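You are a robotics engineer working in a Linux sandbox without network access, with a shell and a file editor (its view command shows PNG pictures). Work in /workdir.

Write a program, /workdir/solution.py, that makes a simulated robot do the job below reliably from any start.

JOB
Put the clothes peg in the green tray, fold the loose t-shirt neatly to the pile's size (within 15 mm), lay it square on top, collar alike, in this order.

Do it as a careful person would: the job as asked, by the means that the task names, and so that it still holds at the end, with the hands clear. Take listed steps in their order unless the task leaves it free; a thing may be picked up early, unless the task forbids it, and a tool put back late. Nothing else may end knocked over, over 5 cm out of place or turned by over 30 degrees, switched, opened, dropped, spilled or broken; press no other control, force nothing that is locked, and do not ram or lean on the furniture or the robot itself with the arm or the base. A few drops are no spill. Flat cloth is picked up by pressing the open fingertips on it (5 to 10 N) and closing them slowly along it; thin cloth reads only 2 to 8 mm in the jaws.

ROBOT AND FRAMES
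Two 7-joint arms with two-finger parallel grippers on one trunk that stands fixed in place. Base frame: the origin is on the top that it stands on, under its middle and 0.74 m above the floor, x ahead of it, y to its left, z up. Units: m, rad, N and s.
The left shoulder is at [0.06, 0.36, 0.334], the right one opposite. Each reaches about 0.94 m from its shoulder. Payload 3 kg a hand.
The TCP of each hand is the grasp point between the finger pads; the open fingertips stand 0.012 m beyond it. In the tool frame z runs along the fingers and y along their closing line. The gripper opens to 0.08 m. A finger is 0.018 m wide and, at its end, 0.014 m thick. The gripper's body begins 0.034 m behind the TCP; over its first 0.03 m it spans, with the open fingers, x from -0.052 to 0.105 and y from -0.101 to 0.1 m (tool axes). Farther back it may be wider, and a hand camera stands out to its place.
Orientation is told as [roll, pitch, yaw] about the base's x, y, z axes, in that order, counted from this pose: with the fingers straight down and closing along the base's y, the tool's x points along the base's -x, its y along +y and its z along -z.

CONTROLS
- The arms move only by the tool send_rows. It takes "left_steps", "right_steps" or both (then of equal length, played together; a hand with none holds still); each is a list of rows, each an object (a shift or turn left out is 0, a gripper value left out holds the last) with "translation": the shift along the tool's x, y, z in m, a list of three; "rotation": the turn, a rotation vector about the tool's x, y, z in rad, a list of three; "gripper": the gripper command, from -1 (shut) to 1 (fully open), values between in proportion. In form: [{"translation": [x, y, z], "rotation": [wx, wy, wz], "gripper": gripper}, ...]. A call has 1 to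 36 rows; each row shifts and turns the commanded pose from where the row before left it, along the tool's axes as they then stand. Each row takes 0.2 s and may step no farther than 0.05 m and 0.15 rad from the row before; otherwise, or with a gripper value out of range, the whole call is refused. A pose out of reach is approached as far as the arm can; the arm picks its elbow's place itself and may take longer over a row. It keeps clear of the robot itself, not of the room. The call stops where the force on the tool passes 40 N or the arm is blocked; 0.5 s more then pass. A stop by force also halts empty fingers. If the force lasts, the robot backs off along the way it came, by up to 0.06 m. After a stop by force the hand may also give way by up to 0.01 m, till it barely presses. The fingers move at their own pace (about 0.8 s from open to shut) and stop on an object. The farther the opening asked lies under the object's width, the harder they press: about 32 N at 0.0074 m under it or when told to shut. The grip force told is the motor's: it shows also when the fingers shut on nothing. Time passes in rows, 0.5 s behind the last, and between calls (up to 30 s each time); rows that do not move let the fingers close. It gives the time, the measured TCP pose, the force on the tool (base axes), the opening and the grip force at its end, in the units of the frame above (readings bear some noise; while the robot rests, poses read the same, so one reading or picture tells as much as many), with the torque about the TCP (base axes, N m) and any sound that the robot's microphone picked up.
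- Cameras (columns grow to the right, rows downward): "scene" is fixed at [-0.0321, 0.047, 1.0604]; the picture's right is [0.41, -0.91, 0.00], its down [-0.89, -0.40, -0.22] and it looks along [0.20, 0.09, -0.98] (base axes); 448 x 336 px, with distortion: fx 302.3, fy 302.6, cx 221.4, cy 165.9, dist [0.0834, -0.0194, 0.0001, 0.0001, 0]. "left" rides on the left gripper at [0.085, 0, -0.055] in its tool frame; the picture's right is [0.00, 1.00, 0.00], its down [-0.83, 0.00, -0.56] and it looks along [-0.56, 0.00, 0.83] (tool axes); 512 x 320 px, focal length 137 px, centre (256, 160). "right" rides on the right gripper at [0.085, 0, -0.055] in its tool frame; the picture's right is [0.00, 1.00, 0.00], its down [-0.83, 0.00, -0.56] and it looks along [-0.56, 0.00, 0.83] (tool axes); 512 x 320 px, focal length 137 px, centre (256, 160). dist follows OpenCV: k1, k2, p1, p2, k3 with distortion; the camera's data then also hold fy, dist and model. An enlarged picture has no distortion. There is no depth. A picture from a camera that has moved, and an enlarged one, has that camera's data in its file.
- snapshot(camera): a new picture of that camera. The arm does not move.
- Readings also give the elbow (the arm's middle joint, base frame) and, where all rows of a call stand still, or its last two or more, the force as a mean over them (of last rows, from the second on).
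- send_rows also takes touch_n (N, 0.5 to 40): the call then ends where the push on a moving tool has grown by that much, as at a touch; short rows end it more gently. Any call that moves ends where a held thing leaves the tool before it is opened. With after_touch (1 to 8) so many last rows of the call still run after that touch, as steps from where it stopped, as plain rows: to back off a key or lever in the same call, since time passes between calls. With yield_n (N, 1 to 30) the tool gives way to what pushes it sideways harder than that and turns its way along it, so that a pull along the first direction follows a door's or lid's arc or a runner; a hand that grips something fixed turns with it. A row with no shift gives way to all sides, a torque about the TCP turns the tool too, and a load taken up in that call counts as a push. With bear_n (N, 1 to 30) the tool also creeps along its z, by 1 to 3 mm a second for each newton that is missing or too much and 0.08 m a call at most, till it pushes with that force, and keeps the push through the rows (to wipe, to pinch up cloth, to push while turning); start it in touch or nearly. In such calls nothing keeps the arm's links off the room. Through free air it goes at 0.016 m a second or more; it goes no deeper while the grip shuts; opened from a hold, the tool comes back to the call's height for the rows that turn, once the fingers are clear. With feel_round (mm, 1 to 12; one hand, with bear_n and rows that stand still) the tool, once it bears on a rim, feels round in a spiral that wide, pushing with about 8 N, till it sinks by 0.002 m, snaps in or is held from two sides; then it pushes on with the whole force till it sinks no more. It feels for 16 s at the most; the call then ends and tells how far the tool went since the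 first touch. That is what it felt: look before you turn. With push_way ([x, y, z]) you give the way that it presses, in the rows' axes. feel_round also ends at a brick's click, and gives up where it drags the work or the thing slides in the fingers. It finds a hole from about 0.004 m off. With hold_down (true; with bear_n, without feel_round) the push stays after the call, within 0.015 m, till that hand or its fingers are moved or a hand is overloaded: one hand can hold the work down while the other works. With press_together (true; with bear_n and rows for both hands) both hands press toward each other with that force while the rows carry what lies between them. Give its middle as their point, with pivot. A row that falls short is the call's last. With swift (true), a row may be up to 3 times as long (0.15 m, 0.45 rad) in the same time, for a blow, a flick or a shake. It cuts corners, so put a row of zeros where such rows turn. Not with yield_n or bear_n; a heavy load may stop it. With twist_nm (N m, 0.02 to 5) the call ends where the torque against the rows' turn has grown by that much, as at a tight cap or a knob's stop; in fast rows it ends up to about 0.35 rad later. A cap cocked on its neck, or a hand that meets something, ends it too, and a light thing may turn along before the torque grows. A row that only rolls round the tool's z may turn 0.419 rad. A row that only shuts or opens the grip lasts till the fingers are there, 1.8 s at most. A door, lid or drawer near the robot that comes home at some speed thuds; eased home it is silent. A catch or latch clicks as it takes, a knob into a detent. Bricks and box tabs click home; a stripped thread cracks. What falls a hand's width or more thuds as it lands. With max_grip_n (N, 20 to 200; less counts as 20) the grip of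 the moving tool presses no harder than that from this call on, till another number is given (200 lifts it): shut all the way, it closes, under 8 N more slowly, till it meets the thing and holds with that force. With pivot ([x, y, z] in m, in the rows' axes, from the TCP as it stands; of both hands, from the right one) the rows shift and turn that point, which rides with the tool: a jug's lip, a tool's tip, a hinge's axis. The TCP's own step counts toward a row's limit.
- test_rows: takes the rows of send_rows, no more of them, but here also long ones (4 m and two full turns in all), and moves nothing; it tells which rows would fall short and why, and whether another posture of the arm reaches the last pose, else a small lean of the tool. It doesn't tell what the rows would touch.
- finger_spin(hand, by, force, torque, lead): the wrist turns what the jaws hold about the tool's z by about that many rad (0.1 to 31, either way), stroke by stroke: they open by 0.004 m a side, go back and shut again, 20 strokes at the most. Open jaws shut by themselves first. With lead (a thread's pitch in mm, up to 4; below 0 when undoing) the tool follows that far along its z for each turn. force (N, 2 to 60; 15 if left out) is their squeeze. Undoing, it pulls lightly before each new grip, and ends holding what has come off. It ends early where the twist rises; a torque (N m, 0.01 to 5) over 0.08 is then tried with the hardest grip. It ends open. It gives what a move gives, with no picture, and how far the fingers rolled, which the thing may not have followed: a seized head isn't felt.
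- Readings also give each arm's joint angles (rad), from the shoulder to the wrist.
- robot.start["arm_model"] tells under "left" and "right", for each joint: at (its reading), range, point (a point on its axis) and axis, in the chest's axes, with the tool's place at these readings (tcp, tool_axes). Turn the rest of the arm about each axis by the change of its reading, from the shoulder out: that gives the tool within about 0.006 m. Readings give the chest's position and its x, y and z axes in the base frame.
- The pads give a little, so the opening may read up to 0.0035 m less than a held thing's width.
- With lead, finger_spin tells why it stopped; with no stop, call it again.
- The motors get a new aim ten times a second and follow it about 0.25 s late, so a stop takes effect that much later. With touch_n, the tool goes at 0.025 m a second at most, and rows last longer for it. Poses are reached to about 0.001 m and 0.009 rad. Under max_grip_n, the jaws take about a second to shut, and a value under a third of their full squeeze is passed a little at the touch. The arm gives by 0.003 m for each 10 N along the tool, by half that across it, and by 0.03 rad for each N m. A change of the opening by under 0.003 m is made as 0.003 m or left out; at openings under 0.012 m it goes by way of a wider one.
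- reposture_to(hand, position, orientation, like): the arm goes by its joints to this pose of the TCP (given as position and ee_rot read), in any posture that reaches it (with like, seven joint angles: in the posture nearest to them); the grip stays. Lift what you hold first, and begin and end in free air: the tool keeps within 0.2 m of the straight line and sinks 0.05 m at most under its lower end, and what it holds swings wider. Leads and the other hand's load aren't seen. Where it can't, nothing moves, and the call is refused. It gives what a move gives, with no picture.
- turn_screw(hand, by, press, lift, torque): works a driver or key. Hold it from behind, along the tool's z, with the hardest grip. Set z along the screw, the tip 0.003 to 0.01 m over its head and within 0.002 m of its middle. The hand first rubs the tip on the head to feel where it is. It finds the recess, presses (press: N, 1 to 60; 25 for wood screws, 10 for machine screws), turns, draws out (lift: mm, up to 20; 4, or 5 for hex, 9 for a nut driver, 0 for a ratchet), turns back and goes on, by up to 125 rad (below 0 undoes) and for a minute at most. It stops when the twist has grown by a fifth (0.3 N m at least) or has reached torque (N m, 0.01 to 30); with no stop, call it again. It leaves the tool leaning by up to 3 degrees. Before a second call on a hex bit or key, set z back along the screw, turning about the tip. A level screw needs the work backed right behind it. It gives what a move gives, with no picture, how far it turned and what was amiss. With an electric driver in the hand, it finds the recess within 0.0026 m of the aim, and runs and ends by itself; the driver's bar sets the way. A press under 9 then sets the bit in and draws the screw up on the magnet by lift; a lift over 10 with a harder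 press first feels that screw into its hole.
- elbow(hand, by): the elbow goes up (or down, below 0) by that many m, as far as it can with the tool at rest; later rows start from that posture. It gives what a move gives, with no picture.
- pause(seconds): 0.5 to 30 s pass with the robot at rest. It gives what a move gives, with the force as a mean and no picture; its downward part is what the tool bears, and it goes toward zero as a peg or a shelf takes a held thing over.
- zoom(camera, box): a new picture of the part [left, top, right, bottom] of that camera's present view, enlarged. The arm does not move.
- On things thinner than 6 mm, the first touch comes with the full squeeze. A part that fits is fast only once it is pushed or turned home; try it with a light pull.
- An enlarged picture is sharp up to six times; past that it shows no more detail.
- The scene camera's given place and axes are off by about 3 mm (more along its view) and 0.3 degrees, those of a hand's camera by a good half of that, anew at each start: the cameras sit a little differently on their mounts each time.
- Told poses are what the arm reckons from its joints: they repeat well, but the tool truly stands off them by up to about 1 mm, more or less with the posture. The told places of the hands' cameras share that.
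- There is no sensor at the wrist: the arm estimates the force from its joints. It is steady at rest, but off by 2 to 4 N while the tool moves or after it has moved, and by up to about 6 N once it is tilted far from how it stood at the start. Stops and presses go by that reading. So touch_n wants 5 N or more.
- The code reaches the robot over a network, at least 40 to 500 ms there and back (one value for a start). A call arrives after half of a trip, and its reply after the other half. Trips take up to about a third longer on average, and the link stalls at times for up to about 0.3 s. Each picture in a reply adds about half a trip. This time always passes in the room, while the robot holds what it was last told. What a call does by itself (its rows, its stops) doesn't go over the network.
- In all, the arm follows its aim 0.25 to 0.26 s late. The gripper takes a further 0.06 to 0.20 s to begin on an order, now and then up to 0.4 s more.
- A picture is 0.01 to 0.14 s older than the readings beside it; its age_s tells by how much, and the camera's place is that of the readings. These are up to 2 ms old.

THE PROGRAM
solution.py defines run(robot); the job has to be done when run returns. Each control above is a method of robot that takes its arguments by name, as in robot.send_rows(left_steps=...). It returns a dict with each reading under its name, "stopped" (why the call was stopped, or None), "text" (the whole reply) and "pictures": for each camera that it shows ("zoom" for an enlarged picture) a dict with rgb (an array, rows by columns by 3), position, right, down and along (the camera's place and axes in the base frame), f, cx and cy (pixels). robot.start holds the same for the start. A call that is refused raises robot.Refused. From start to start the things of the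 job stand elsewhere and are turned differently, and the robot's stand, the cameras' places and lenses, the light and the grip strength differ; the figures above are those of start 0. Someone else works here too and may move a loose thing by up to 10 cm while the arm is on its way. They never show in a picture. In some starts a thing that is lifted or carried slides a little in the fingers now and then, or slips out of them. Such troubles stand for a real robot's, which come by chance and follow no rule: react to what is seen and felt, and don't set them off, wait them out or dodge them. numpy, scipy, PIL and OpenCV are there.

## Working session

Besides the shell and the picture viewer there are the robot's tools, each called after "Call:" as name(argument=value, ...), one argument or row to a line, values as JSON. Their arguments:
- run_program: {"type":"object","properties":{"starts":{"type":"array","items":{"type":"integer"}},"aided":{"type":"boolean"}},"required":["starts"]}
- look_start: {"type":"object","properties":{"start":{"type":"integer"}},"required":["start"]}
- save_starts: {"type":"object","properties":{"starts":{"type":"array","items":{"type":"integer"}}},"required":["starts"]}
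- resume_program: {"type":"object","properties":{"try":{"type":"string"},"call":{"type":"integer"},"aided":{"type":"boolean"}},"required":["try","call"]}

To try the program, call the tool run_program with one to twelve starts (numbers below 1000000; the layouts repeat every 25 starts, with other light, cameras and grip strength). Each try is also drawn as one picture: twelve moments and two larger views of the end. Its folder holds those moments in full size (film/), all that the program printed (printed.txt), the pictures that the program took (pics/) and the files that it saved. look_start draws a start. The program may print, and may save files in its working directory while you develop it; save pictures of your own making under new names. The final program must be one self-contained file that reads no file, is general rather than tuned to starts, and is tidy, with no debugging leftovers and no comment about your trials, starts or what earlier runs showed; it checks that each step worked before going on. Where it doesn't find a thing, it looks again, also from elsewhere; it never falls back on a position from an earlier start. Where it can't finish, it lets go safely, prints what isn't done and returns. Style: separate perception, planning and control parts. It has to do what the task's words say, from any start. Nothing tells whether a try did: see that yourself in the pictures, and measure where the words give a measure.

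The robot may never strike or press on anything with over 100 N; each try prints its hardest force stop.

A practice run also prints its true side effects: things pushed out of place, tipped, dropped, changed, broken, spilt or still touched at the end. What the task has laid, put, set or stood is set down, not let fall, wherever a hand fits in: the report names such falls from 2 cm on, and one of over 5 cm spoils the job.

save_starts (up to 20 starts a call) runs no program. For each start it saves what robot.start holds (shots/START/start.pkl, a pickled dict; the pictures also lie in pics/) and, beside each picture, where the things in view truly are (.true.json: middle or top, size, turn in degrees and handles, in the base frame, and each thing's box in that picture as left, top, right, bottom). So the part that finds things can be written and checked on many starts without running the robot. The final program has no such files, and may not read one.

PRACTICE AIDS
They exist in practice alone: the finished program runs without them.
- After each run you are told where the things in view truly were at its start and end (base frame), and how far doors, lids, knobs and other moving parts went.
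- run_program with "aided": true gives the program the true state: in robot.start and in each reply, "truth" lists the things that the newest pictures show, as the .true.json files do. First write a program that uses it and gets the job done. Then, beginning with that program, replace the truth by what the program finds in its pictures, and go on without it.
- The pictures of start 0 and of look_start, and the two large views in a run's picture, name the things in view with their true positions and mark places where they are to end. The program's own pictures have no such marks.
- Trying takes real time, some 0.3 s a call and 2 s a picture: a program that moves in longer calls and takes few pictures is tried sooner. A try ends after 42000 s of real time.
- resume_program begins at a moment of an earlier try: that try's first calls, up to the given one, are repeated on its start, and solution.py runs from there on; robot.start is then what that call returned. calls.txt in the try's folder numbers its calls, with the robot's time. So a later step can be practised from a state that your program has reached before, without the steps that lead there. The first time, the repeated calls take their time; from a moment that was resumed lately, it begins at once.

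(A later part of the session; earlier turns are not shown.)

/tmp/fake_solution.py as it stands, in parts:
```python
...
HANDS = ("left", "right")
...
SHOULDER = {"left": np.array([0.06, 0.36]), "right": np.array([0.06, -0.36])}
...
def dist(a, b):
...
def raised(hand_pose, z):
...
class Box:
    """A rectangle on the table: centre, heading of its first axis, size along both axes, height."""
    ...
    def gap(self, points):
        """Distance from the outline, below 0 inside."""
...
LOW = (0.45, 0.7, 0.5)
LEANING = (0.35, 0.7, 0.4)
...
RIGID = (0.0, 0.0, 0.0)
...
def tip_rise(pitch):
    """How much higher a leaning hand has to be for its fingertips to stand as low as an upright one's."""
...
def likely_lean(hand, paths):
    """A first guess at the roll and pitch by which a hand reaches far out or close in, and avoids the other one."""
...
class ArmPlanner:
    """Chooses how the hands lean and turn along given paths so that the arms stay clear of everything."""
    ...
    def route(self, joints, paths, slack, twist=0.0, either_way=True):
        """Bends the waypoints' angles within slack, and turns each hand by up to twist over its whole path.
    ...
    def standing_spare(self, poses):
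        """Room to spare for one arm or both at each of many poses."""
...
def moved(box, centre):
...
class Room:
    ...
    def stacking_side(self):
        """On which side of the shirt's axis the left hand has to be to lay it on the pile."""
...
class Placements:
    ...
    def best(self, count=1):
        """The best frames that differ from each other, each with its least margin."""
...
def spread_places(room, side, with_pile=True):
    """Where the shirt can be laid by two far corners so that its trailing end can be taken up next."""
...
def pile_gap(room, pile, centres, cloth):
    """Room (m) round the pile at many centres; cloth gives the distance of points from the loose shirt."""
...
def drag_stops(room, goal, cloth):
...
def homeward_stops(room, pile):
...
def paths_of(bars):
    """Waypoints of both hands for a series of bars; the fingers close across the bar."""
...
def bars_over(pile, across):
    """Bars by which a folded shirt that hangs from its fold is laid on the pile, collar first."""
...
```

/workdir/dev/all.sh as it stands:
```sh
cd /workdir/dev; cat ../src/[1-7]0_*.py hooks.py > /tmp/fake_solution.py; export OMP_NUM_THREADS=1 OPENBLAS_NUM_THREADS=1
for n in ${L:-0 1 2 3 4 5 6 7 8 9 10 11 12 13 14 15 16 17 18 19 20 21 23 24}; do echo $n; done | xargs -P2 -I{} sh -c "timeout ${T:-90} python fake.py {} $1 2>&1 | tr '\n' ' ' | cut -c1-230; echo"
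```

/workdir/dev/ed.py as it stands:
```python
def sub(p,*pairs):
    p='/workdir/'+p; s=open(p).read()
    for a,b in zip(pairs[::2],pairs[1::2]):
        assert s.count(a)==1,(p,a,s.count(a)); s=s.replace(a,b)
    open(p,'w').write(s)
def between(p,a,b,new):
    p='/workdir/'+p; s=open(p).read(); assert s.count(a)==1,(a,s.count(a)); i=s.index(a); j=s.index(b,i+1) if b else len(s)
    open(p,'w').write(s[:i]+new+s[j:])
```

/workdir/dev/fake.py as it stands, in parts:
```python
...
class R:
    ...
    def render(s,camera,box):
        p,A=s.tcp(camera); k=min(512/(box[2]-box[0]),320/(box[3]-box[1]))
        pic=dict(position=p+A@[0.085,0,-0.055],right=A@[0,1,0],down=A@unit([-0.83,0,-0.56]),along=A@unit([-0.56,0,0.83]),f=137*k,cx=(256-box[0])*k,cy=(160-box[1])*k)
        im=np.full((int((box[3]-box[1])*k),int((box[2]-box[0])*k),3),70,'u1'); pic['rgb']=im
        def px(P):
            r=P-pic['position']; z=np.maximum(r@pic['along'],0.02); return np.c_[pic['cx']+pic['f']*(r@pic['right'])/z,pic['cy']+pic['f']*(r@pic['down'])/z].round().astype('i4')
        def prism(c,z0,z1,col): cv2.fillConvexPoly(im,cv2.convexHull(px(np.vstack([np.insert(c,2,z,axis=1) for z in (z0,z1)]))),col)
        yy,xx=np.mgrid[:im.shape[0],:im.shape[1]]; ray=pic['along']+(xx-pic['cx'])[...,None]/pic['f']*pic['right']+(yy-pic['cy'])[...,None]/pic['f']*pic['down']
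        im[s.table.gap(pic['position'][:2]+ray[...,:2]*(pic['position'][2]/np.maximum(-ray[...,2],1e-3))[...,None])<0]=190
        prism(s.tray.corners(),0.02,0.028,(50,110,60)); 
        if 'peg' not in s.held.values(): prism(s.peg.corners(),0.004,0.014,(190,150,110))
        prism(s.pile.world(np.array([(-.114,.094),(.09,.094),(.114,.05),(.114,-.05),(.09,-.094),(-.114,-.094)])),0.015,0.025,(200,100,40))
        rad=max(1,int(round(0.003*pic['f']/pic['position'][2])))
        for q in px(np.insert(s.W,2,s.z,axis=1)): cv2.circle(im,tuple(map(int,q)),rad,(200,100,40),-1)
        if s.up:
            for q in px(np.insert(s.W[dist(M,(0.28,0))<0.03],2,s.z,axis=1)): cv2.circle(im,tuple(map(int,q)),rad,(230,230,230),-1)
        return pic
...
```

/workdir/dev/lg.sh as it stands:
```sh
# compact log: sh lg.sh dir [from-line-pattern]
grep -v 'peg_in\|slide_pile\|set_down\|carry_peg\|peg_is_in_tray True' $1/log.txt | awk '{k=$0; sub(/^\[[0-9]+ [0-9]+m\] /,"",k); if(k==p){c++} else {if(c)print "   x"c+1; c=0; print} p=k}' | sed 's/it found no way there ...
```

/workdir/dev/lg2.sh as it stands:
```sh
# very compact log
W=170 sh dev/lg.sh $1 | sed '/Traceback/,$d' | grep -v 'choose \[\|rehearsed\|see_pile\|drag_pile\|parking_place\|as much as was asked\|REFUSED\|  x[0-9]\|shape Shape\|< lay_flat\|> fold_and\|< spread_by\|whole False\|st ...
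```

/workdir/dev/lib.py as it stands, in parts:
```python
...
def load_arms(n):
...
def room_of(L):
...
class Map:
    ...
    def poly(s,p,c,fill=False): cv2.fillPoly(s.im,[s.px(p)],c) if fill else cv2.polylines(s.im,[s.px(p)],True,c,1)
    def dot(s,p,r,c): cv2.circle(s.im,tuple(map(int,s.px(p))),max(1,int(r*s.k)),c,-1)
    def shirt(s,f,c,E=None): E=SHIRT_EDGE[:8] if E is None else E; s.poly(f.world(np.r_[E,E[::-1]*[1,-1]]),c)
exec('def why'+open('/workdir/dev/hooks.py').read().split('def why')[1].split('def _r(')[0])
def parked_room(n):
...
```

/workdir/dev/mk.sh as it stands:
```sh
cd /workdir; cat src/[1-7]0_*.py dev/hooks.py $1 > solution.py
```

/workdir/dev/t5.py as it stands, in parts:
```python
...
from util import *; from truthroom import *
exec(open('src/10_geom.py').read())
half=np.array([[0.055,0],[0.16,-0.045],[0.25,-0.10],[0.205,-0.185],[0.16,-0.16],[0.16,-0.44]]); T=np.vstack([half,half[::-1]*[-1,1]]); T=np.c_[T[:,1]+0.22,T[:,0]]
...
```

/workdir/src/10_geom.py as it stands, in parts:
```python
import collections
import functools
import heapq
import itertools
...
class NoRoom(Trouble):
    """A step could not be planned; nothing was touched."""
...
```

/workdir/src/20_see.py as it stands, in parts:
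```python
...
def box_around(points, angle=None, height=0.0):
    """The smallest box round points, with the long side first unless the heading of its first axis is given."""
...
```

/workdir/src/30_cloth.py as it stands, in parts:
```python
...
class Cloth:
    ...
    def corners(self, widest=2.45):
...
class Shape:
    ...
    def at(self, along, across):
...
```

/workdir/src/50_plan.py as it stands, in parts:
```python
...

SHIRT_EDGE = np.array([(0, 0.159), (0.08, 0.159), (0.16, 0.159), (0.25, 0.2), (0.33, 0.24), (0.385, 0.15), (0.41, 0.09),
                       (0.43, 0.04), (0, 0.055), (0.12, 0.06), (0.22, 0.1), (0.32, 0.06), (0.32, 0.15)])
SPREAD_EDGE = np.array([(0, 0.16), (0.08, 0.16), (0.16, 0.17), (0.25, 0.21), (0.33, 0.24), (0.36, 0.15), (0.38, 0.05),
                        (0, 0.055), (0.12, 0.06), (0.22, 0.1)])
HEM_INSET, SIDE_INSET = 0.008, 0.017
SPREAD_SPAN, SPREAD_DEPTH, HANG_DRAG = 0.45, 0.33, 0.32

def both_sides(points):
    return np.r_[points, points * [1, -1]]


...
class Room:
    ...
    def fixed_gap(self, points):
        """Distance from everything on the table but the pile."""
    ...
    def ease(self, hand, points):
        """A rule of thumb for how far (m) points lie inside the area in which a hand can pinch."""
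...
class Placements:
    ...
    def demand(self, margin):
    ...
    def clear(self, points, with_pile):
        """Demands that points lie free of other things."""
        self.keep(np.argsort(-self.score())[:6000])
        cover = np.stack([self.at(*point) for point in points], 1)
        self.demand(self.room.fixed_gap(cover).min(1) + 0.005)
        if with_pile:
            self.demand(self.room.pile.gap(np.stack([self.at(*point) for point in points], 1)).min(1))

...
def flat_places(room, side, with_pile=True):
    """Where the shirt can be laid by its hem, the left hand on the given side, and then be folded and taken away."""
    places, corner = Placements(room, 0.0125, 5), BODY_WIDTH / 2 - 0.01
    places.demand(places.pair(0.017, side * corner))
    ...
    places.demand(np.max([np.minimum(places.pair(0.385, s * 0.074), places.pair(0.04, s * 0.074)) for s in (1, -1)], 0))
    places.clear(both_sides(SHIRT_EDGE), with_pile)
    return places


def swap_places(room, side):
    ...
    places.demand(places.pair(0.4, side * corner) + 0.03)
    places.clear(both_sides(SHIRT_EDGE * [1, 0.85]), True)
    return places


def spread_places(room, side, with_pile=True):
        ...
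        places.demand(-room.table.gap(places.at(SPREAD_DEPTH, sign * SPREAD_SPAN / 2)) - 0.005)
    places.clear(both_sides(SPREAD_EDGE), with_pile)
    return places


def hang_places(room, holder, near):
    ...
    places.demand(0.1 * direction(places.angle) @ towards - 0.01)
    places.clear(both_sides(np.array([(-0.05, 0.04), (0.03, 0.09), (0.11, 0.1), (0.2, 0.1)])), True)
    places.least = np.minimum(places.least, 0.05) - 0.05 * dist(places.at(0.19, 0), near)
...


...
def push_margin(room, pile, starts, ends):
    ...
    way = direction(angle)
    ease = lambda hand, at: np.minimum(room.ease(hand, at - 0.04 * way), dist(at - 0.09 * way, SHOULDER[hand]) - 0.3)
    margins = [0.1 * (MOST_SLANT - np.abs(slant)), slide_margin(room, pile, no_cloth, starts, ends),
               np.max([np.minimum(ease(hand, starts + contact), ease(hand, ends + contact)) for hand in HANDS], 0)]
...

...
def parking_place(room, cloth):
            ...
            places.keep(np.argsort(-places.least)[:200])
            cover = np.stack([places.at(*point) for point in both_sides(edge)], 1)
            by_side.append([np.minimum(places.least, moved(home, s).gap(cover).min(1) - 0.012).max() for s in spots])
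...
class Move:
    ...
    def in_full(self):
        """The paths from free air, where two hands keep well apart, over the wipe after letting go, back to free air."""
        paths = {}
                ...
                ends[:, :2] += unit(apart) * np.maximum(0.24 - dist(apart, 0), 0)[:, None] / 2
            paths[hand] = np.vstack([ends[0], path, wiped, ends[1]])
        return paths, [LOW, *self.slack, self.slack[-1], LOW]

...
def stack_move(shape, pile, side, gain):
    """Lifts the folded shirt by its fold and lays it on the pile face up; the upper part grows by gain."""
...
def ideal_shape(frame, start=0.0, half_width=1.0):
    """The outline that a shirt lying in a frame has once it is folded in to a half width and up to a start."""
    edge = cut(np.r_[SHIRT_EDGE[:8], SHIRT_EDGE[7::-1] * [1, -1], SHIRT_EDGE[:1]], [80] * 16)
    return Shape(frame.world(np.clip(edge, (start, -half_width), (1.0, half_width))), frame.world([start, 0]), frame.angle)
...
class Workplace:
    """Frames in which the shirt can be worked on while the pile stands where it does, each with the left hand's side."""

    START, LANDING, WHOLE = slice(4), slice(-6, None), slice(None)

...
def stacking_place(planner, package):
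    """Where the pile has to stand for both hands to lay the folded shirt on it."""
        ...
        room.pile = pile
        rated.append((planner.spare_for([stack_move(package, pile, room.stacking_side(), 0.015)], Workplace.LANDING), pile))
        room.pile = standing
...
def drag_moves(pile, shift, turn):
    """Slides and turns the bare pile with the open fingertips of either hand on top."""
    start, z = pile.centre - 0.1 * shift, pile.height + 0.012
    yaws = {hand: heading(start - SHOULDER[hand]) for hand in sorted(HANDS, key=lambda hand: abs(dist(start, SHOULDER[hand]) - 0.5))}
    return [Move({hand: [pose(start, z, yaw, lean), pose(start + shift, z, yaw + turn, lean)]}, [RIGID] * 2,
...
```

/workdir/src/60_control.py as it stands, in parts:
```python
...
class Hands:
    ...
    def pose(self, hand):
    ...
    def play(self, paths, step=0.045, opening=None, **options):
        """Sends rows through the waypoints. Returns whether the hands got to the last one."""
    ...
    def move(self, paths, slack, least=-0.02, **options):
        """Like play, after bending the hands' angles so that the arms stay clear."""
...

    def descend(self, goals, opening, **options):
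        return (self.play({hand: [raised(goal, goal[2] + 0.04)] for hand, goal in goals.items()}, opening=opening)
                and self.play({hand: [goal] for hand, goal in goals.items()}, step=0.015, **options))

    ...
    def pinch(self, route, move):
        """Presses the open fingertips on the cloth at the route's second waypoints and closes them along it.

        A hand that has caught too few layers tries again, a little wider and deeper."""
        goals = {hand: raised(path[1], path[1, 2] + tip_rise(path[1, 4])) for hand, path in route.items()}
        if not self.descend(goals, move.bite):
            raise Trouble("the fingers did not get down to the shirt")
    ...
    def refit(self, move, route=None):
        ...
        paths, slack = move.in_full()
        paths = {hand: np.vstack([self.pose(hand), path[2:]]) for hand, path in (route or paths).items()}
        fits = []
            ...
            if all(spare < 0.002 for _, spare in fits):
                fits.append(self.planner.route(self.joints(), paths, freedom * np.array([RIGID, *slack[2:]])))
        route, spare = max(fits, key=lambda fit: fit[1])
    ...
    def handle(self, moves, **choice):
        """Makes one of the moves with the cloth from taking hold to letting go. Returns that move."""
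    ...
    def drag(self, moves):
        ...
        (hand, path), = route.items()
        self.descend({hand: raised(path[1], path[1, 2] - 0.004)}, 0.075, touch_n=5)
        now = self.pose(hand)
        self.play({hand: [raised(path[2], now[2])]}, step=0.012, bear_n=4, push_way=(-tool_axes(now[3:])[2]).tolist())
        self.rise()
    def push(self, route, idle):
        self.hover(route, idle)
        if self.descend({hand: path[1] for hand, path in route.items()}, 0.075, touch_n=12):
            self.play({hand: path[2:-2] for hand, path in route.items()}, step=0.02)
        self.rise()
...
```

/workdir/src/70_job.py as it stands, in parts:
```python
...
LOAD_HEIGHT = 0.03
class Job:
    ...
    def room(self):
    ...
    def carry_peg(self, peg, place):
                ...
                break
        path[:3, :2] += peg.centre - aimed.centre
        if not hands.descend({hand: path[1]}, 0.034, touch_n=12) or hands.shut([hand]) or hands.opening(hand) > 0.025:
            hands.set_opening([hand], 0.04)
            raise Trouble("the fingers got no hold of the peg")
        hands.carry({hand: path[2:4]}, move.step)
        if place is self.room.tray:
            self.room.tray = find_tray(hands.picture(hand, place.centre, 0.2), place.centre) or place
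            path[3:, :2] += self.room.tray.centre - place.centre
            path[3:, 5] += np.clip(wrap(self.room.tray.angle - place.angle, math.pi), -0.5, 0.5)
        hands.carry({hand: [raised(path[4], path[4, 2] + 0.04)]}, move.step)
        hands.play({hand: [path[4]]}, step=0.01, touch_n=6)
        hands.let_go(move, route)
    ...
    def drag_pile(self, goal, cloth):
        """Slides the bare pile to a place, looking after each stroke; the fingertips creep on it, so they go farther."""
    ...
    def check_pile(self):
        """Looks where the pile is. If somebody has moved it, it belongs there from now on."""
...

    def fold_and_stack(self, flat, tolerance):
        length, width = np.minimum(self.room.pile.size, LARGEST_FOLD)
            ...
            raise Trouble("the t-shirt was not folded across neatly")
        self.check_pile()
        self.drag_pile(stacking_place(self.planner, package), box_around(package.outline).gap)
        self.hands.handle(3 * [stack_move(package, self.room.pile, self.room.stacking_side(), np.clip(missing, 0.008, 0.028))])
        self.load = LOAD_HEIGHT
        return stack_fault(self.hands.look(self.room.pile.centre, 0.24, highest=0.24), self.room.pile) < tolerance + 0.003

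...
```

View /workdir/runs/050_start31/film.png

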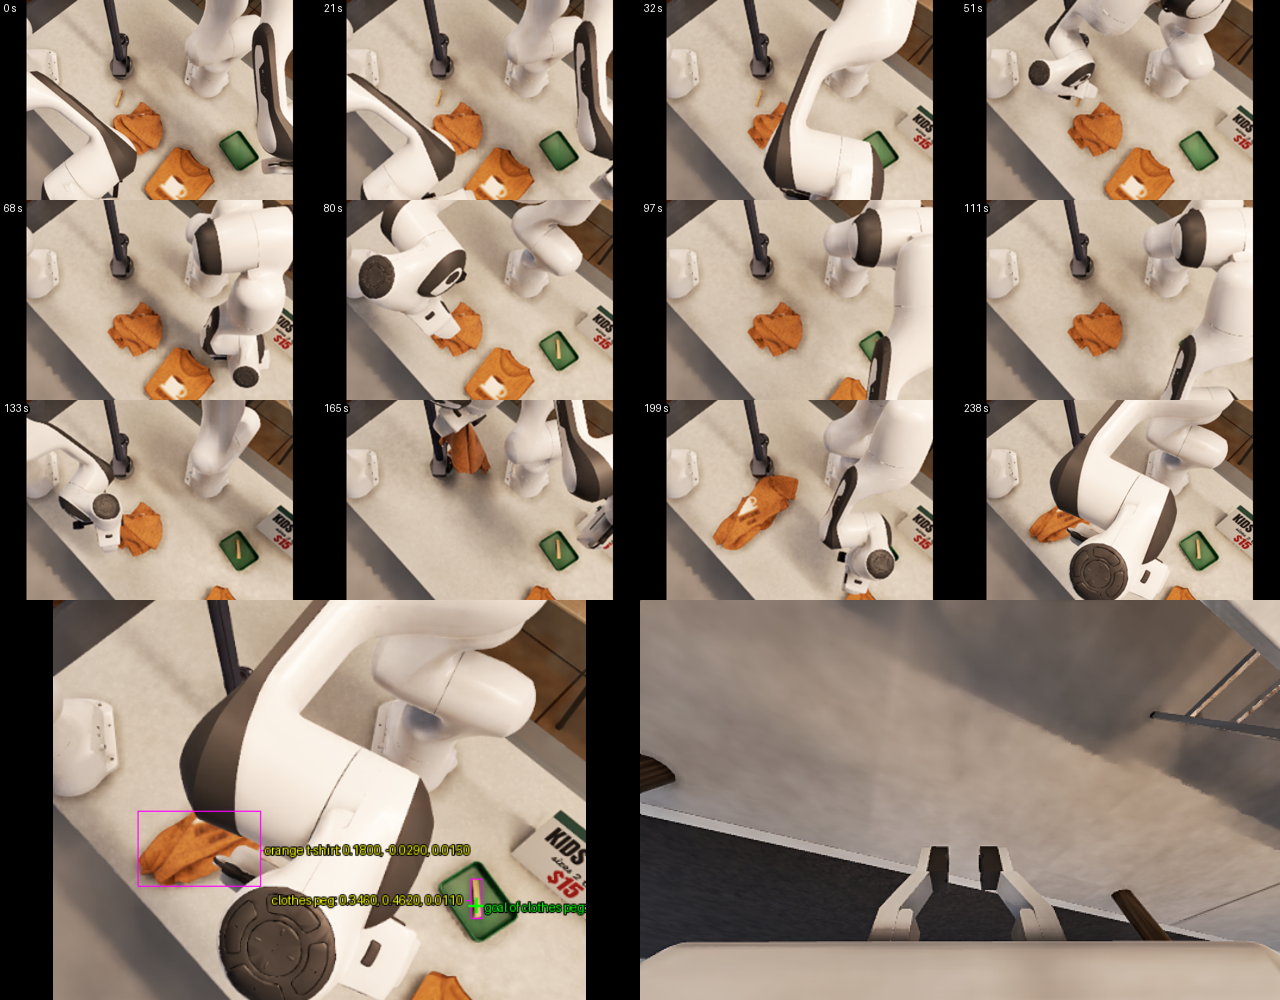

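```bash
cd /workdir; tail -2 /tmp/all.txt; for n in 1 4 15 16 20 21 24 23; do echo "== $n"; W=120 sh dev/lg.sh /tmp/fake/999_start$n | grep '!\|stacking_place\|TRANSIT -.02\|Error\|stack_fault\|FAILED' | head -5; done
```

```text
== 1
[169 0m] < stacking_place Box([ .447 -.589],63,[.233 .192])
[169 1m] choose FAILED [-.28, -.266, -.274]
[169 1m] ! fold_and_stack there is no room for the arms to make a move
[187 1m] ! hang_and_spread the t-shirt did not hang from the hand
[323 1m] < stacking_place Box([ .447 -.589],63,[.233 .192])
== 4
[169 0m] < stacking_place Box([ .494 -.506],31,[.232 .191])
[177 0m] choose FAILED [-.011, -.013, -.012]
[177 0m] ! fold_and_stack there is no room for the arms to make a move
[205 0m] ! hang_and_spread the t-shirt did not hang from the hand
[258 1m] choose FAILED [-.092, -.066, -.095, -.134]
== 15
[165 0m] < stacking_place Box([ .503 -.484],40,[.233 .193])
[196 0m] < stack_fault 1.000
[338 1m] < stacking_place Box([ .489 -.47 ],50,[.233 .193])
[361 1m] < stack_fault 1.000
[494 1m] < stacking_place Box([ .488 -.469],50,[.233 .193])
== 16
[195 1m] ! fold_and_stack the t-shirt was not folded across neatly
[321 1m] < stacking_place Box([.679 .34 ],118,[.232 .192])
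[344 1m] < stack_fault .006
== 20
[216 1m] ! fold_and_stack a fold could not be made
[239 1m] ! hang_and_spread the fingers got no hold of the shirt
[375 1m] < stacking_place Box([.621 .34 ],126,[.233 .192])
[400 1m] < stack_fault .006
== 21
[167 0m] < stacking_place Box([ .489 -.506],31,[.233 .191])
[190 0m] < stack_fault 1.000
[252 1m] choose FAILED [-.091, -.013, -.034, -.135]
[343 1m] < stacking_place Box([ .488 -.512],31,[.233 .191])
[358 1m] < stack_fault 1.000
== 24
[711 1m] ! lay_flat the t-shirt could not be laid flat
== 23
[171 1m] < stacking_place Box([ .417 -.47 ],44,[.232 .191])
[194 1m] < stack_fault 1.000
[337 2m] < stacking_place Box([ .403 -.455],44,[.232 .191])
[355 2m] < stack_fault 1.000
[492 3m] < stacking_place Box([ .402 -.454],43,[.232 .191])
```

```bash
cd /workdir; sh dev/lg2.sh /tmp/fake/999_start24 | sed 's/[0-9]* {[^}]*}|//g' | cut -c1-420; grep -B12 "fold could not be made" /tmp/fake/999_start20/log.txt | cut -c1-190 | sed 's/0\././g' | head -13; grep -B5 "not folded across" /tmp/fake/999_start16/log.txt | cut -c1-250| sed 's/0\././g; s/  */ /g'; cd /tmp/fake; python3 -c "
import cv2,glob,numpy as np
f=['999_start15/196.png','999_start21/190.png']+sorted(glob.glob('999_start24/*.png'),key=lambda f:-__import__('os').path.getmtime(f))[:3]
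cv2.imwrite('/tmp/t.png',np.hstack([cv2.resize(cv2.imread(x),(300,240)) for x in f]))"
```

```text
53 C(.031)|57 C(.031)|57 > HANG|89 C(.106)|89 > SPREAD|106 C(.106,P)|106 > SPREAD|126 C(.105)|126 > HANG|136 C(.015)|155 C(.102)|155 > SPREAD|172 C(.107,P)|172 > SPREAD|192 C(.105)|192 > HANG|202 C(.015)|221 C(.102)|221 > SPREAD|238 C(.106,P)|238 > SPREAD|258 C(.105)|258 > HANG|268 C(.016)|287 C(.102)|287 > SPREAD|304 C(.107,P)|304 > SPREAD|324 C(.105)|324 > HANG|334 C(.015)|353 C(.103)|353 > SPREAD|370 C(.106,P)|370
[178 1m] choose [.005, .003, -.006, -.018, -.003, .01] 11 {'left': ([.151, .08], [.461, .334]), 'right': ([.245, -.035], [.555, .22])}
[183 1m] shut {'left': '60/0N', 'right': '60/0N'}
[183 1m] > set_down  [.343 .157]
[191 1m] cloth Cloth([.397 .19 ],area .054,print False,whole False) hem None
[194 1m] cloth Cloth([.368 .164],area .069,print False,whole False) hem None
[197 1m] cloth Cloth([.362 .158],area .073,print False,whole True) hem None
[197 1m] choose [.003, .005, .006, -.002, -.017, .008] 9 {'left': ([.157, .073], [.467, .327]), 'right': ([.24, -.028], [.549, .226])}
[202 1m] shut {'left': '60/0N', 'right': '60/0N'}
[202 1m] > set_down  [.343 .157]
[210 1m] cloth Cloth([.397 .19 ],area .054,print False,whole False) hem None
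[213 1m] cloth Cloth([.368 .164],area .069,print False,whole False) hem None
[216 1m] cloth Cloth([.362 .158],area .073,print False,whole True) hem None
[216 1m] ! fold_and_stack a fold could not be made
[179 1m] choose [.001, -.012, .003, .004, .007, .009] 12 {'left': ([.249, -.035], [.555, .225]), 'right': ([.153, .078], [.46, .338])}
[184 1m] shut {'left': '60/0N', 'right': '60/0N'}
[195 1m] cloth Cloth([.53 .304],area .012,print False,whole True) hem None
[195 1m] shape Shape(Box([.194 .017],40,[. .])) neck [482 26] ends [403 403 406 407 408] [462 470 478 485 493] edges [ 0 0 0 0 0 0 0 0 81] [ 0 0 0 0 0 0 0 0 -87]
[195 1m] < package_fault .049
[195 1m] ! fold_and_stack the t-shirt was not folded across neatly
```

View /tmp/t.png

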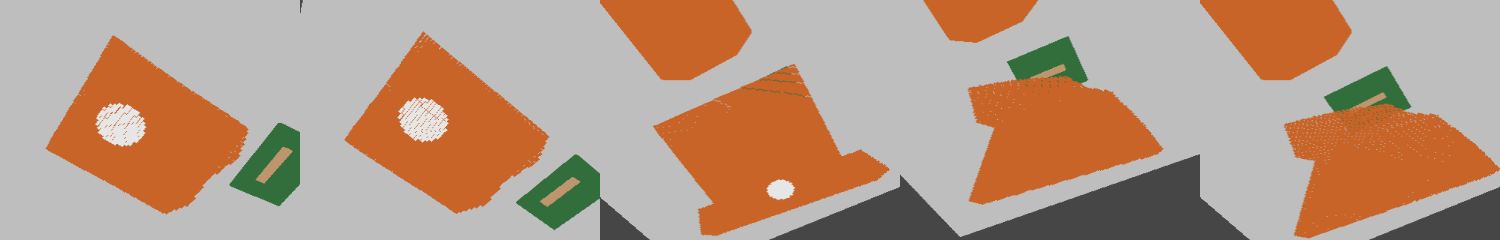

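```bash
cd /workdir/dev; grep -v "TRUTH\|TEXT" /tmp/fake/999_start20/calllog.txt | sed -n '/^#178 /,/^#184 /p' | sed 's/ F=.*J=/ J=/; s/0\././g' | cut -c1-150; grep -v "TRUTH\|TEXT" /tmp/fake/999_start16/calllog.txt | sed -n '/^#184 /,/^#187 /p' | sed 's/ F=.*J=/ J=/; s/0\././g' | cut -c1-150; grep "rehearsed\|parking" /tmp/fake/999_start24/log.txt | head -3 | sed 's/0\././g'; python3 -c "
from lib import *
r=room_of(pickle.load(open('/tmp/fake/999_start24/looks.pkl','rb'))[-1]); print(r.tray.centre,r.pile.centre,[(f.centre,round(math.degrees(f.angle)),round(m,3),s) for s in (1,-1) for f,m in spread_places(r,s).best(2)])"
```

```text
#178 zoom left cpu .0 real .0s t=None
[178 0m] cloth Cloth([.358 .154],area .075,print False,whole True) hem None
    route choose l.limit@3/7:.003 arms@1/7:.005
    route choose arms@1/7:-.005 l.under@1/7:.002
    route choose arms@1/7:-.015 r.under@1/7:.005
    route choose arms@1/7:.002 l.under@1/7:.007
    route choose l.limit@2/7:.006 arms@2/7:.006
    route choose arms@1/7:.005
    route choose arms@1/7:.003
    route choose arms@1/7:-.006 l.under@1/7:.001
    route choose r.under@1/7:-.018 arms@1/7:-.012
    route choose arms@6/7:-.003
[178 1m] choose [.005, .003, -.006, -.018, -.003, .01] 11 {'left': ([.151, .08], [.461, .334]), 'right': ([.245, -.035], [.555, .22])}
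#179 reposture_to left cpu 8.9 real .0s t=None
    left p=[.122 .115 .129] rot=[-.348  .397 -1.127] J=[ 1.287 -.229 -.163  2.928  .413  .876 -.259]
#180 reposture_to right cpu .0 real .0s t=None
    right p=[ .274 -.07   .129] rot=[-.137 -.003  1.761] J=[ .828 -.125  .087  2.907 -.3    .265 -.56 ]
#181 send_rows 6 cpu .0 real .0s t=None
    left p=[.151 .08  .055] rot=[-.     .099 -1.412] J=[ 1.342  .077 -.088  2.964 -.044  .199 -.113]
    right p=[ .245 -.035  .055] rot=[ .    -.177  1.962] J=[ .703  .229  .436  2.779  .783  .05  -1.619]
#182 send_rows 3 cpu .0 real .0s t=None
    left p=[.151 .08  .015] rot=[-.     .098 -1.411] J=[ 1.319  .27  -.051  2.921 -.003  .048 -.139]
    right p=[ .245 -.035  .015] rot=[ .    -.175  1.961] J=[ .606  .423  .524  2.722  .836 -.097 -1.719]
#183 send_rows 5 cpu .0 real .0s t=None
    left p=[.151 .08  .014] rot=[-.     .098 -1.411] J=[ 1.319  .272 -.051  2.92  -.003  .047 -.139]
    right p=[ .245 -.035  .015] rot=[ .    -.175  1.961] J=[ .606  .425  .525  2.721  .836 -.099 -1.72 ]
[183 1m] shut {'left': '60/0N', 'right': '60/0N'}
    route refit arms@1/6:-.051
    route refit arms@1/6:-.051
    route refit arms@1/6:-.051
[183 1m] > set_down  [.343 .157]
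#184 send_rows 1 cpu 1.4 real .0s t=None
#184 send_rows 5 cpu .0 real .0s t=None
    left p=[ .248 -.035  .016] rot=[ .     .44  -.421] J=[ 1.104  .497 -.04   2.297  .412  .751  .284]
    right p=[.153 .078 .016] rot=[-.     .361  3.003] J=[ 1.498  .451 -.116  2.436 -.928  .392 -.723]
[184 1m] shut {'left': '60/0N', 'right': '60/0N'}
#185 send_rows 18 cpu .3 real .0s t=None
    left p=[.532 .205 .043] rot=[ .087  .443 -.303] J=[ .7    .607 -.364  2.035  .165  .99  -.096]
    right p=[.437 .318 .043] rot=[-.146  .369  2.956] J=[ 1.152  1.012 -.074  1.329 -.448  .604 -1.517]
#186 send_rows 1 cpu .0 real .0s t=None
    left p=[.532 .205 .043] rot=[ .087  .443 -.303] J=[ .7    .607 -.364  2.035  .165  .99  -.096]
    right p=[.437 .318 .043] rot=[-.146  .369  2.956] J=[ 1.152  1.012 -.074  1.329 -.448  .604 -1.517]
#187 send_rows 2 cpu .0 real .0s t=None
[53 0m] < parking_place Box([ .283 -.438],43,[.232 .192])
[57 0m] < rehearsed ((Box([ .42 -.34],40,[. .]),1),(Box([.36 .1 ],250,[. .]),-1))
[ 0.418 -0.244] [ 0.283 -0.438] [(array([ 0.42, -0.34]), 40, np.float64(0.013), 1), (array([0.36, 0.1 ]), 250, np.float64(0.006), 1), (array([0.36, 0.1 ]), 250, np.float64(0.006), -1), (array([ 0.44, -0.12]), 150, np.float64(0.003), -1)]
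```

```bash
cd /workdir/dev; python3 - <<'EOF'
from ed import *
C='src/30_cloth.py'; S='src/20_see.py'; K='src/60_control.py'; P='src/50_plan.py'; J='src/70_job.py'; H='dev/hooks.py'
between(P,"SHIRT_EDGE = ","HEM_INSET, SIDE",'''SHIRT_EDGE = np.array([(0, 0.159), (0.08, 0.159), (0.16, 0.159), (0.25, 0.2), (0.33, 0.24), (0.385, 0.15), (0.41, 0.09),
                       (0.43, 0.04)])
SPREAD_EDGE = np.array([(-0.01, 0.16), (0.08, 0.16), (0.16, 0.17), (0.25, 0.21), (0.33, 0.24), (0.36, 0.15), (0.38, 0.05)])
TRAIL_EDGE = np.array([(-0.05, 0.04), (0.03, 0.09), (0.11, 0.1), (0.2, 0.1)])
''')
sub(P,'''def both_sides(points):
    return np.r_[points, points * [1, -1]]''','''def covered_by(edge):
    """Points all over a shape of which one edge is given; the other one is its mirror image."""
    return np.vstack([edge * [1, share] for share in (1, 0.5, 0, -0.5, -1)])''',
"both_sides(SHIRT_EDGE), with","covered_by(SHIRT_EDGE), with","both_sides(SHIRT_EDGE * [1, 0.85])","covered_by(SHIRT_EDGE * [1, 0.85])","both_sides(SPREAD_EDGE)","covered_by(SPREAD_EDGE)",
"both_sides(np.array([(-0.05, 0.04), (0.03, 0.09), (0.11, 0.1), (0.2, 0.1)]))","covered_by(TRAIL_EDGE)","both_sides(edge)","covered_by(edge)",
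"self.demand(self.room.pile.gap(np.stack([self.at(*point) for point in points], 1)).min(1))","self.demand(self.room.pile.gap(cover).min(1))",
"np.r_[SHIRT_EDGE[:8], SHIRT_EDGE[7::-1] * [1, -1], SHIRT_EDGE[:1]]","np.r_[SHIRT_EDGE, SHIRT_EDGE[::-1] * [1, -1], SHIRT_EDGE[:1]]",
"np.vstack([ends[0], path, wiped, ends[1]])","np.vstack([ends[0], raised(path[0], min(path[0, 2] + 0.04, ends[0, 2])), path, wiped, ends[1]])",
"[LOW, *self.slack, self.slack[-1], LOW]","[LOW, self.slack[0], *self.slack, self.slack[-1], LOW]",
'"""The paths from free air, where two hands keep well apart, over the wipe after letting go, back to free air."""','"""The paths with two more waypoints at each end: free air, where two hands keep well apart, and the approach\n        before the hold; the wipe and free air after letting go."""',
"slice(4), slice(-6","slice(5), slice(-6")
sub(K,'''    def descend(self, goals, opening, **options):
        return (self.play({hand: [raised(goal, goal[2] + 0.04)] for hand, goal in goals.items()}, opening=opening)
                and self.play({hand: [goal] for hand, goal in goals.items()}, step=0.015, **options))''','''    def descend(self, route, opening, **options):
        """Goes down from the start of a route to where it takes hold. Returns whether the hands got there."""
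        return (self.play({hand: [path[1]] for hand, path in route.items()}, opening=opening)
                and self.play({hand: [path[2]] for hand, path in route.items()}, step=0.015, **options))''',
"at the route's second waypoints and closes","where a route takes hold and closes",
'''        goals = {hand: raised(path[1], path[1, 2] + tip_rise(path[1, 4])) for hand, path in route.items()}
        if not self.descend(goals, move.bite):''','''        goals = {hand: path[2] for hand, path in route.items()}
        for goal in goals.values():
            goal[2] += tip_rise(goal[4])
        if not self.descend(route, move.bite):''',
"np.vstack([self.pose(hand), path[2:]])","np.vstack([self.pose(hand), path[3:]])","[RIGID, *slack[2:]]","[RIGID, *slack[3:]]",
"self.descend({hand: raised(path[1], path[1, 2] - 0.004)}, 0.075, touch_n=5)","self.descend(route, 0.075, touch_n=5)","[raised(path[2], now[2])]","[raised(path[3], now[2])]",
"self.descend({hand: path[1] for hand, path in route.items()}, 0.075, touch_n=12)","self.descend(route, 0.075, touch_n=12)","path[2:-2] for hand, path in route.items()}, step=0.02","path[3:-2] for hand, path in route.items()}, step=0.02")
sub(P,"pile.height + 0.012\n","pile.height + 0.008\n")
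sub(J,"path[:3, :2] += peg","path[:4, :2] += peg","hands.descend({hand: path[1]}, 0.034","hands.descend(route, 0.034","path[2:4]","path[3:5]","path[3:, :2] +=","path[4:, :2] +=","path[3:, 5] +=","path[4:, 5] +=","raised(path[4], path[4, 2] + 0.04)","raised(path[5], path[5, 2] + 0.04)","[path[4]]}, step=0.01","[path[5]]}, step=0.01")
sub('dev/fake.py',"cv2.circle(im,tuple(map(int,q)),rad,(230","cv2.circle(im,tuple(map(int,q)),rad+1,(230")
EOF
cat > m1.py <<'EOF'
from lib import *
T=[]
for n in map(int,sys.argv[1:]):
    Ls=pickle.load(open(f'/tmp/fake/999_start{n}/looks.pkl','rb')); L=[l for l in Ls if l['stage']=='fold'][2]; r=room_of(L); m=Map(r,str(n),330); m.poly(r.pile.corners(),(255,0,0)); m.dot(L['spot'],0.02,(0,0,255))
    cv2.circle(m.im,tuple(map(int,m.px(SHOULDER['left']))),int(0.88*m.k),(200,0,200),1); T.append(m.im)
cv2.imwrite('/tmp/t.png',np.hstack(T))
EOF
python3 m1.py 1 4 21
```

```text
(no output)
```

View /tmp/t.png

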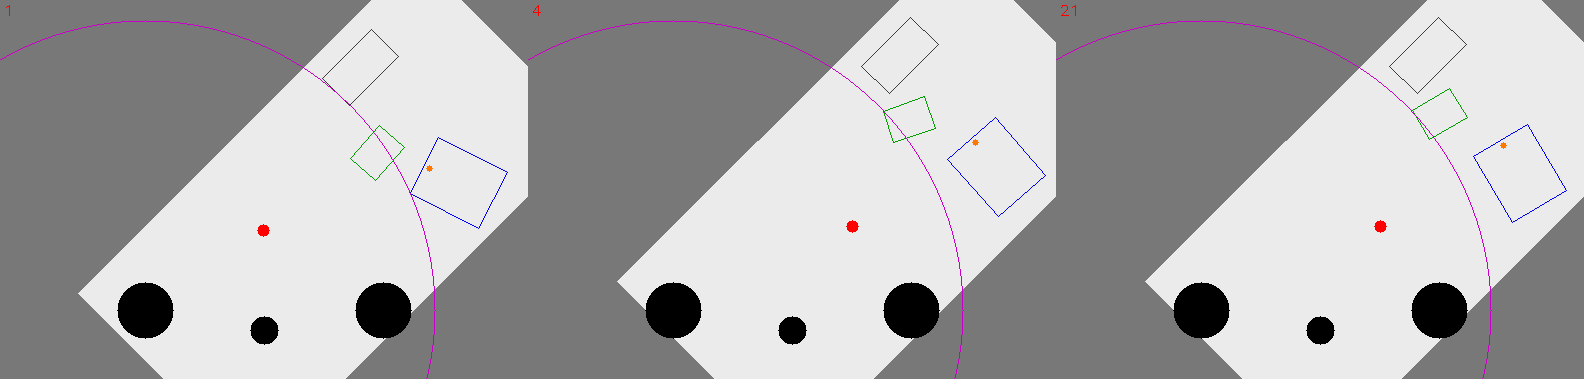

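```bash
cd /workdir/dev; cat > st.py <<'EOF'
from lib import *
n=int(sys.argv[1]); Ls=pickle.load(open(f'/tmp/fake/999_start{n}/looks.pkl','rb')); L=[l for l in Ls if l['stage']=='fold'][2]; room=room_of(L); planner=ArmPlanner(load_arms(n),room)
cloth=Box(L['spot'],0.6,(0.22,0.19)).gap; home=room.pile_home
for turn in (0,-0.18,-0.36,-0.54):
    turned=Box(home.centre,home.angle+turn,home.size,home.height); print(turn)
    for x in np.arange(0.44,0.27,-0.02):
        row=''
        for y in np.arange(-0.16,-0.6,-0.02):
            pile=moved(turned,(x,y))
            if pile_gap(room,pile,pile.centre,cloth)<0.006: row+=' '; continue
            poses={h:np.array(p) for h,p in paths_of(bars_over(pile,room.stacking_side()*0.083)[::3]).items()}; poses['left'][:,5]+=math.pi
            for h in HANDS: poses[h][:,3:5]=np.clip(likely_lean(h,poses),np.negative(LEANING[:2]),LEANING[:2])
            w=planner.standing_spare(poses).min()>-0.003; d=bool(drag_stops(room,pile,cloth)); hm=bool(homeward_stops(room,pile))
            c='.dhb'[d+2*hm]; row+=(c.upper() if c!='.' else 'W') if w else c
        if row.strip(): print(f'{x:.2f} |{row}|')
EOF
python3 st.py 1
```

```text
0
0.44 |                  ddbb|
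0.42 |                 ddbbb|
0.40 |                dbdbbb|
0.38 |    dd          dddddd|
0.36 |     ddd       ddddddd|
0.34 |      dddd    dddddddd|
0.32 |      dddddd dddddddd.|
0.30 |       ddddddddddddd..|
0.28 |         dddddddddd...|
-0.18
0.44 |                 ddddb|
0.42 |  d             ddddbb|
0.40 |   dd          dddddbb|
0.38 |    dd         ddddddd|
0.36 |    ddd       dddddddd|
0.34 |     dddd    ddddddddd|
0.32 |      dddd  ddddddddd.|
0.30 |      dddddddddddddd..|
0.28 |           dddddddd...|
-0.36
0.44 |d.               dddbb|
0.42 | ..             ddddbb|
0.40 |  ..           ddddddb|
0.38 |   d.         dddddddd|
0.36 |   W..       ddddddddd|
0.34 |    d.d     dddddddddd|
0.32 |     dd.   dddddddddd.|
0.30 |     dddd  ddddddddd..|
0.28 |      d      dddddd...|
-0.54
0.44 |dd                bbbb|
0.42 | dd              ddbbb|
0.40 | dd             dddddb|
0.38 |  DD           ddddddd|
0.36 |  DDD        ddddddddb|
0.34 |   DDd      dddddddddd|
0.32 |    ddd   ddddddddddd.|
0.30 |    ddddddd dddddddd.h|
0.28 |     ddd      ddddd..h|
```

```bash
cd /workdir/dev; python3 - <<'EOF'
from ed import *
C='src/30_cloth.py'; S='src/20_see.py'; K='src/60_control.py'; P='src/50_plan.py'; J='src/70_job.py'; H='dev/hooks.py'
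sub(P,"0.015)], Workplace.LANDING), pile))","0.015)]), pile))")
sub(J,'''        self.check_pile()
        self.drag_pile(stacking_place(self.planner, package), box_around(package.outline).gap)
        self.hands.handle(3 * [stack_move(package, self.room.pile, self.room.stacking_side(), np.clip(missing, 0.008, 0.028))])
        self.load = LOAD_HEIGHT
''','''        self.stack(package, np.clip(missing, 0.008, 0.028))
''','''    def fold_and_stack(self''','''    def stack(self, package, gain):
        """Lays the folded shirt on the pile, which is first slid to where both hands reach over it."""
        self.check_pile()
        for _ in range(3):
            self.drag_pile(stacking_place(self.planner, package), box_around(package.outline).gap)
            with contextlib.suppress(NoRoom):
                self.hands.handle(4 * [stack_move(package, self.room.pile, self.room.stacking_side(), gain)])
                self.load = LOAD_HEIGHT
                return
        raise NoRoom("the hands do not reach over the pile")

    def fold_and_stack(self''')
sub('src/10_geom.py',"import collections\n","import collections\nimport contextlib\n")
sub(H,"CAP=75","CAP=125")
EOF
L="24 16 20 4 15 21 23 6" T=140 sh all.sh | grep .;  for n in 24 16 20 4 15 21 23 6; do echo "== $n"; W=120 sh lg.sh /tmp/fake/999_start$n | grep '!\|TRANSIT -.02\|Error\|FAILED' | head -3; done
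```

```text
CRASH 24 calls 57 cpu 5 pile off 0.000 shirt [0.125 0.306] [0.19  0.201] peg True 
CRASH 16 calls 64 cpu 5 pile off 0.058 shirt [-0.034  0.32 ] [0.196 0.19 ] peg True 
CRASH 4 calls 50 cpu 5 pile off 0.000 shirt [0.019 0.336] [0.215 0.189] peg True 
CRASH 20 calls 72 cpu 6 pile off 0.190 shirt [-0.054  0.505] [0.217 0.189] peg True 
CRASH 15 calls 54 cpu 6 pile off 0.000 shirt [0.141 0.267] [0.19  0.208] peg True 
CRASH 21 calls 55 cpu 6 pile off 0.000 shirt [0.043 0.286] [0.19  0.206] peg True 
CRASH 23 calls 64 cpu 6 pile off 0.043 shirt [0.148 0.25 ] [0.213 0.189] peg True 
CRASH 6 calls 71 cpu 5 pile off 0.238 shirt [0.071 0.477] [0.19 0.19] peg True 
== 24
ValueError: operands could not be broadcast together with shapes (341,) (916,) 
== 16
ValueError: operands could not be broadcast together with shapes (698,) (813,) 
== 20
ValueError: operands could not be broadcast together with shapes (584,) (700,) 
== 4
ValueError: operands could not be broadcast together with shapes (1287,) (1670,) 
== 15
ValueError: operands could not be broadcast together with shapes (1195,) (1670,) 
== 21
ValueError: operands could not be broadcast together with shapes (1338,) (1670,) 
== 23
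ValueError: operands could not be broadcast together with shapes (751,) (1220,) 
== 6
ValueError: operands could not be broadcast together with shapes (574,) (700,) 
```

```bash
cd /workdir/dev; python3 - <<'EOF'
from ed import *
sub('src/50_plan.py','''        self.demand(self.room.fixed_gap(cover).min(1) + 0.005)
        if with_pile:
            self.demand(self.room.pile.gap(cover).min(1))''','''        self.demand(np.minimum(self.room.fixed_gap(cover) + 0.005, self.room.pile.gap(cover) if with_pile else 1).min(1))''')
EOF
L="24 16 20 4 15 21 23 6" T=140 sh all.sh | grep .;  for n in 24 16 20 4 15 21 23 6; do echo "== $n"; W=120 sh lg.sh /tmp/fake/999_start$n | grep '!\|TRANSIT -.02\|Error\|FAILED' | head -3; done
```

```text
16 calls 219 cpu 77 pile off 0.003 shirt [-0.001  0.   ] [0.223 0.181] peg True 
24 calls 234 cpu 112 pile off 0.006 shirt [0.003 0.   ] [0.229 0.179] peg True 
Not done: put the pile back in its place. 20 calls 209 cpu 72 pile off 0.205 shirt [-0.002  0.001] [0.222 0.181] peg True 
15 calls 219 cpu 24 pile off 0.003 shirt [-0.001 -0.001] [0.223 0.181] peg True 
4 calls 380 cpu 62 pile off 0.008 shirt [-0.001  0.001] [0.222 0.18 ] peg True 
21 calls 209 cpu 20 pile off 0.003 shirt [-0.001 -0.001] [0.223 0.18 ] peg True 
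23 calls 209 cpu 39 pile off 0.007 shirt [-0.001 -0.001] [0.221 0.18 ] peg True 
6 calls 206 cpu 41 pile off 0.001 shirt [-0.002  0.   ] [0.222 0.182] peg True 
== 24
== 16
== 20
[205 1m] choose FAILED [-.021, -.553]
== 4
[170 0m] choose FAILED [-.01, -.012, -.011, -.011]
[170 1m] choose FAILED [-.011, -.012, -.012, -.012]
[170 1m] choose FAILED [-.012, -.013, -.007, -.012]
== 15
== 21
== 23
== 6
```

```bash
cd /workdir/dev; for n in 20 4; do W=120 sh lg.sh /tmp/fake/999_start$n | grep 'stacking_place\|parking' | head -4; grep -B2 "choose FAILED" /tmp/fake/999_start$n/calllog.txt | head -3; done; python3 -c "
from lib import *
r=room_of(pickle.load(open('/tmp/fake/999_start20/looks.pkl','rb'))[-1]); print(r.pile_home.centre,r.pile.centre,homeward_stops(r,r.pile))"
```

```text
[48 0m] < parking_place Box([.621 .425],126,[.233 .192])
[179 1m] < stacking_place Box([.72 .355],136,[.233 .192])
    route choose l.reach@2/6:-0.021
    route choose r.reach@2/6:-0.558 r.limit@6/6:-0.007
[205 1m] choose FAILED [-0.021, -0.553]
[47 0m] < parking_place Box([ .495 -.619],41,[.232 .191])
[162 0m] < stacking_place Box([ .494 -.506],31,[.232 .191])
[170 0m] < stacking_place Box([ .494 -.506],31,[.232 .191])
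[170 1m] < stacking_place Box([ .494 -.506],31,[.232 .191])
    route choose l.reach@8/10:-0.011
    route choose l.reach@8/10:-0.011 arms@1/10:0.006
[170 0m] choose FAILED [-0.01, -0.012, -0.011, -0.011]
[0.536 0.256] [0.713 0.359] [array([0.536, 0.256])]
```

```bash
cd /workdir/dev; python3 - <<'EOF'
from ed import *
sub('src/50_plan.py','''    ease = lambda hand, at: np.minimum(room.ease(hand, at - 0.04 * way), dist(at - 0.09 * way, SHOULDER[hand]) - 0.3)
''','''    ease = lambda hand, at: np.minimum(room.ease(hand, at - 0.04 * way), 0.255 - np.abs(dist(at - 0.1 * way, SHOULDER[hand]) - 0.55))
''')
EOF
sh mk.sh; (T=300 sh all.sh flip > /tmp/all.txt 2>&1 &) ; rm -rf ../runs/03[2-9]_* ../runs/04[0-3]_*
```

```text
(no output)
```

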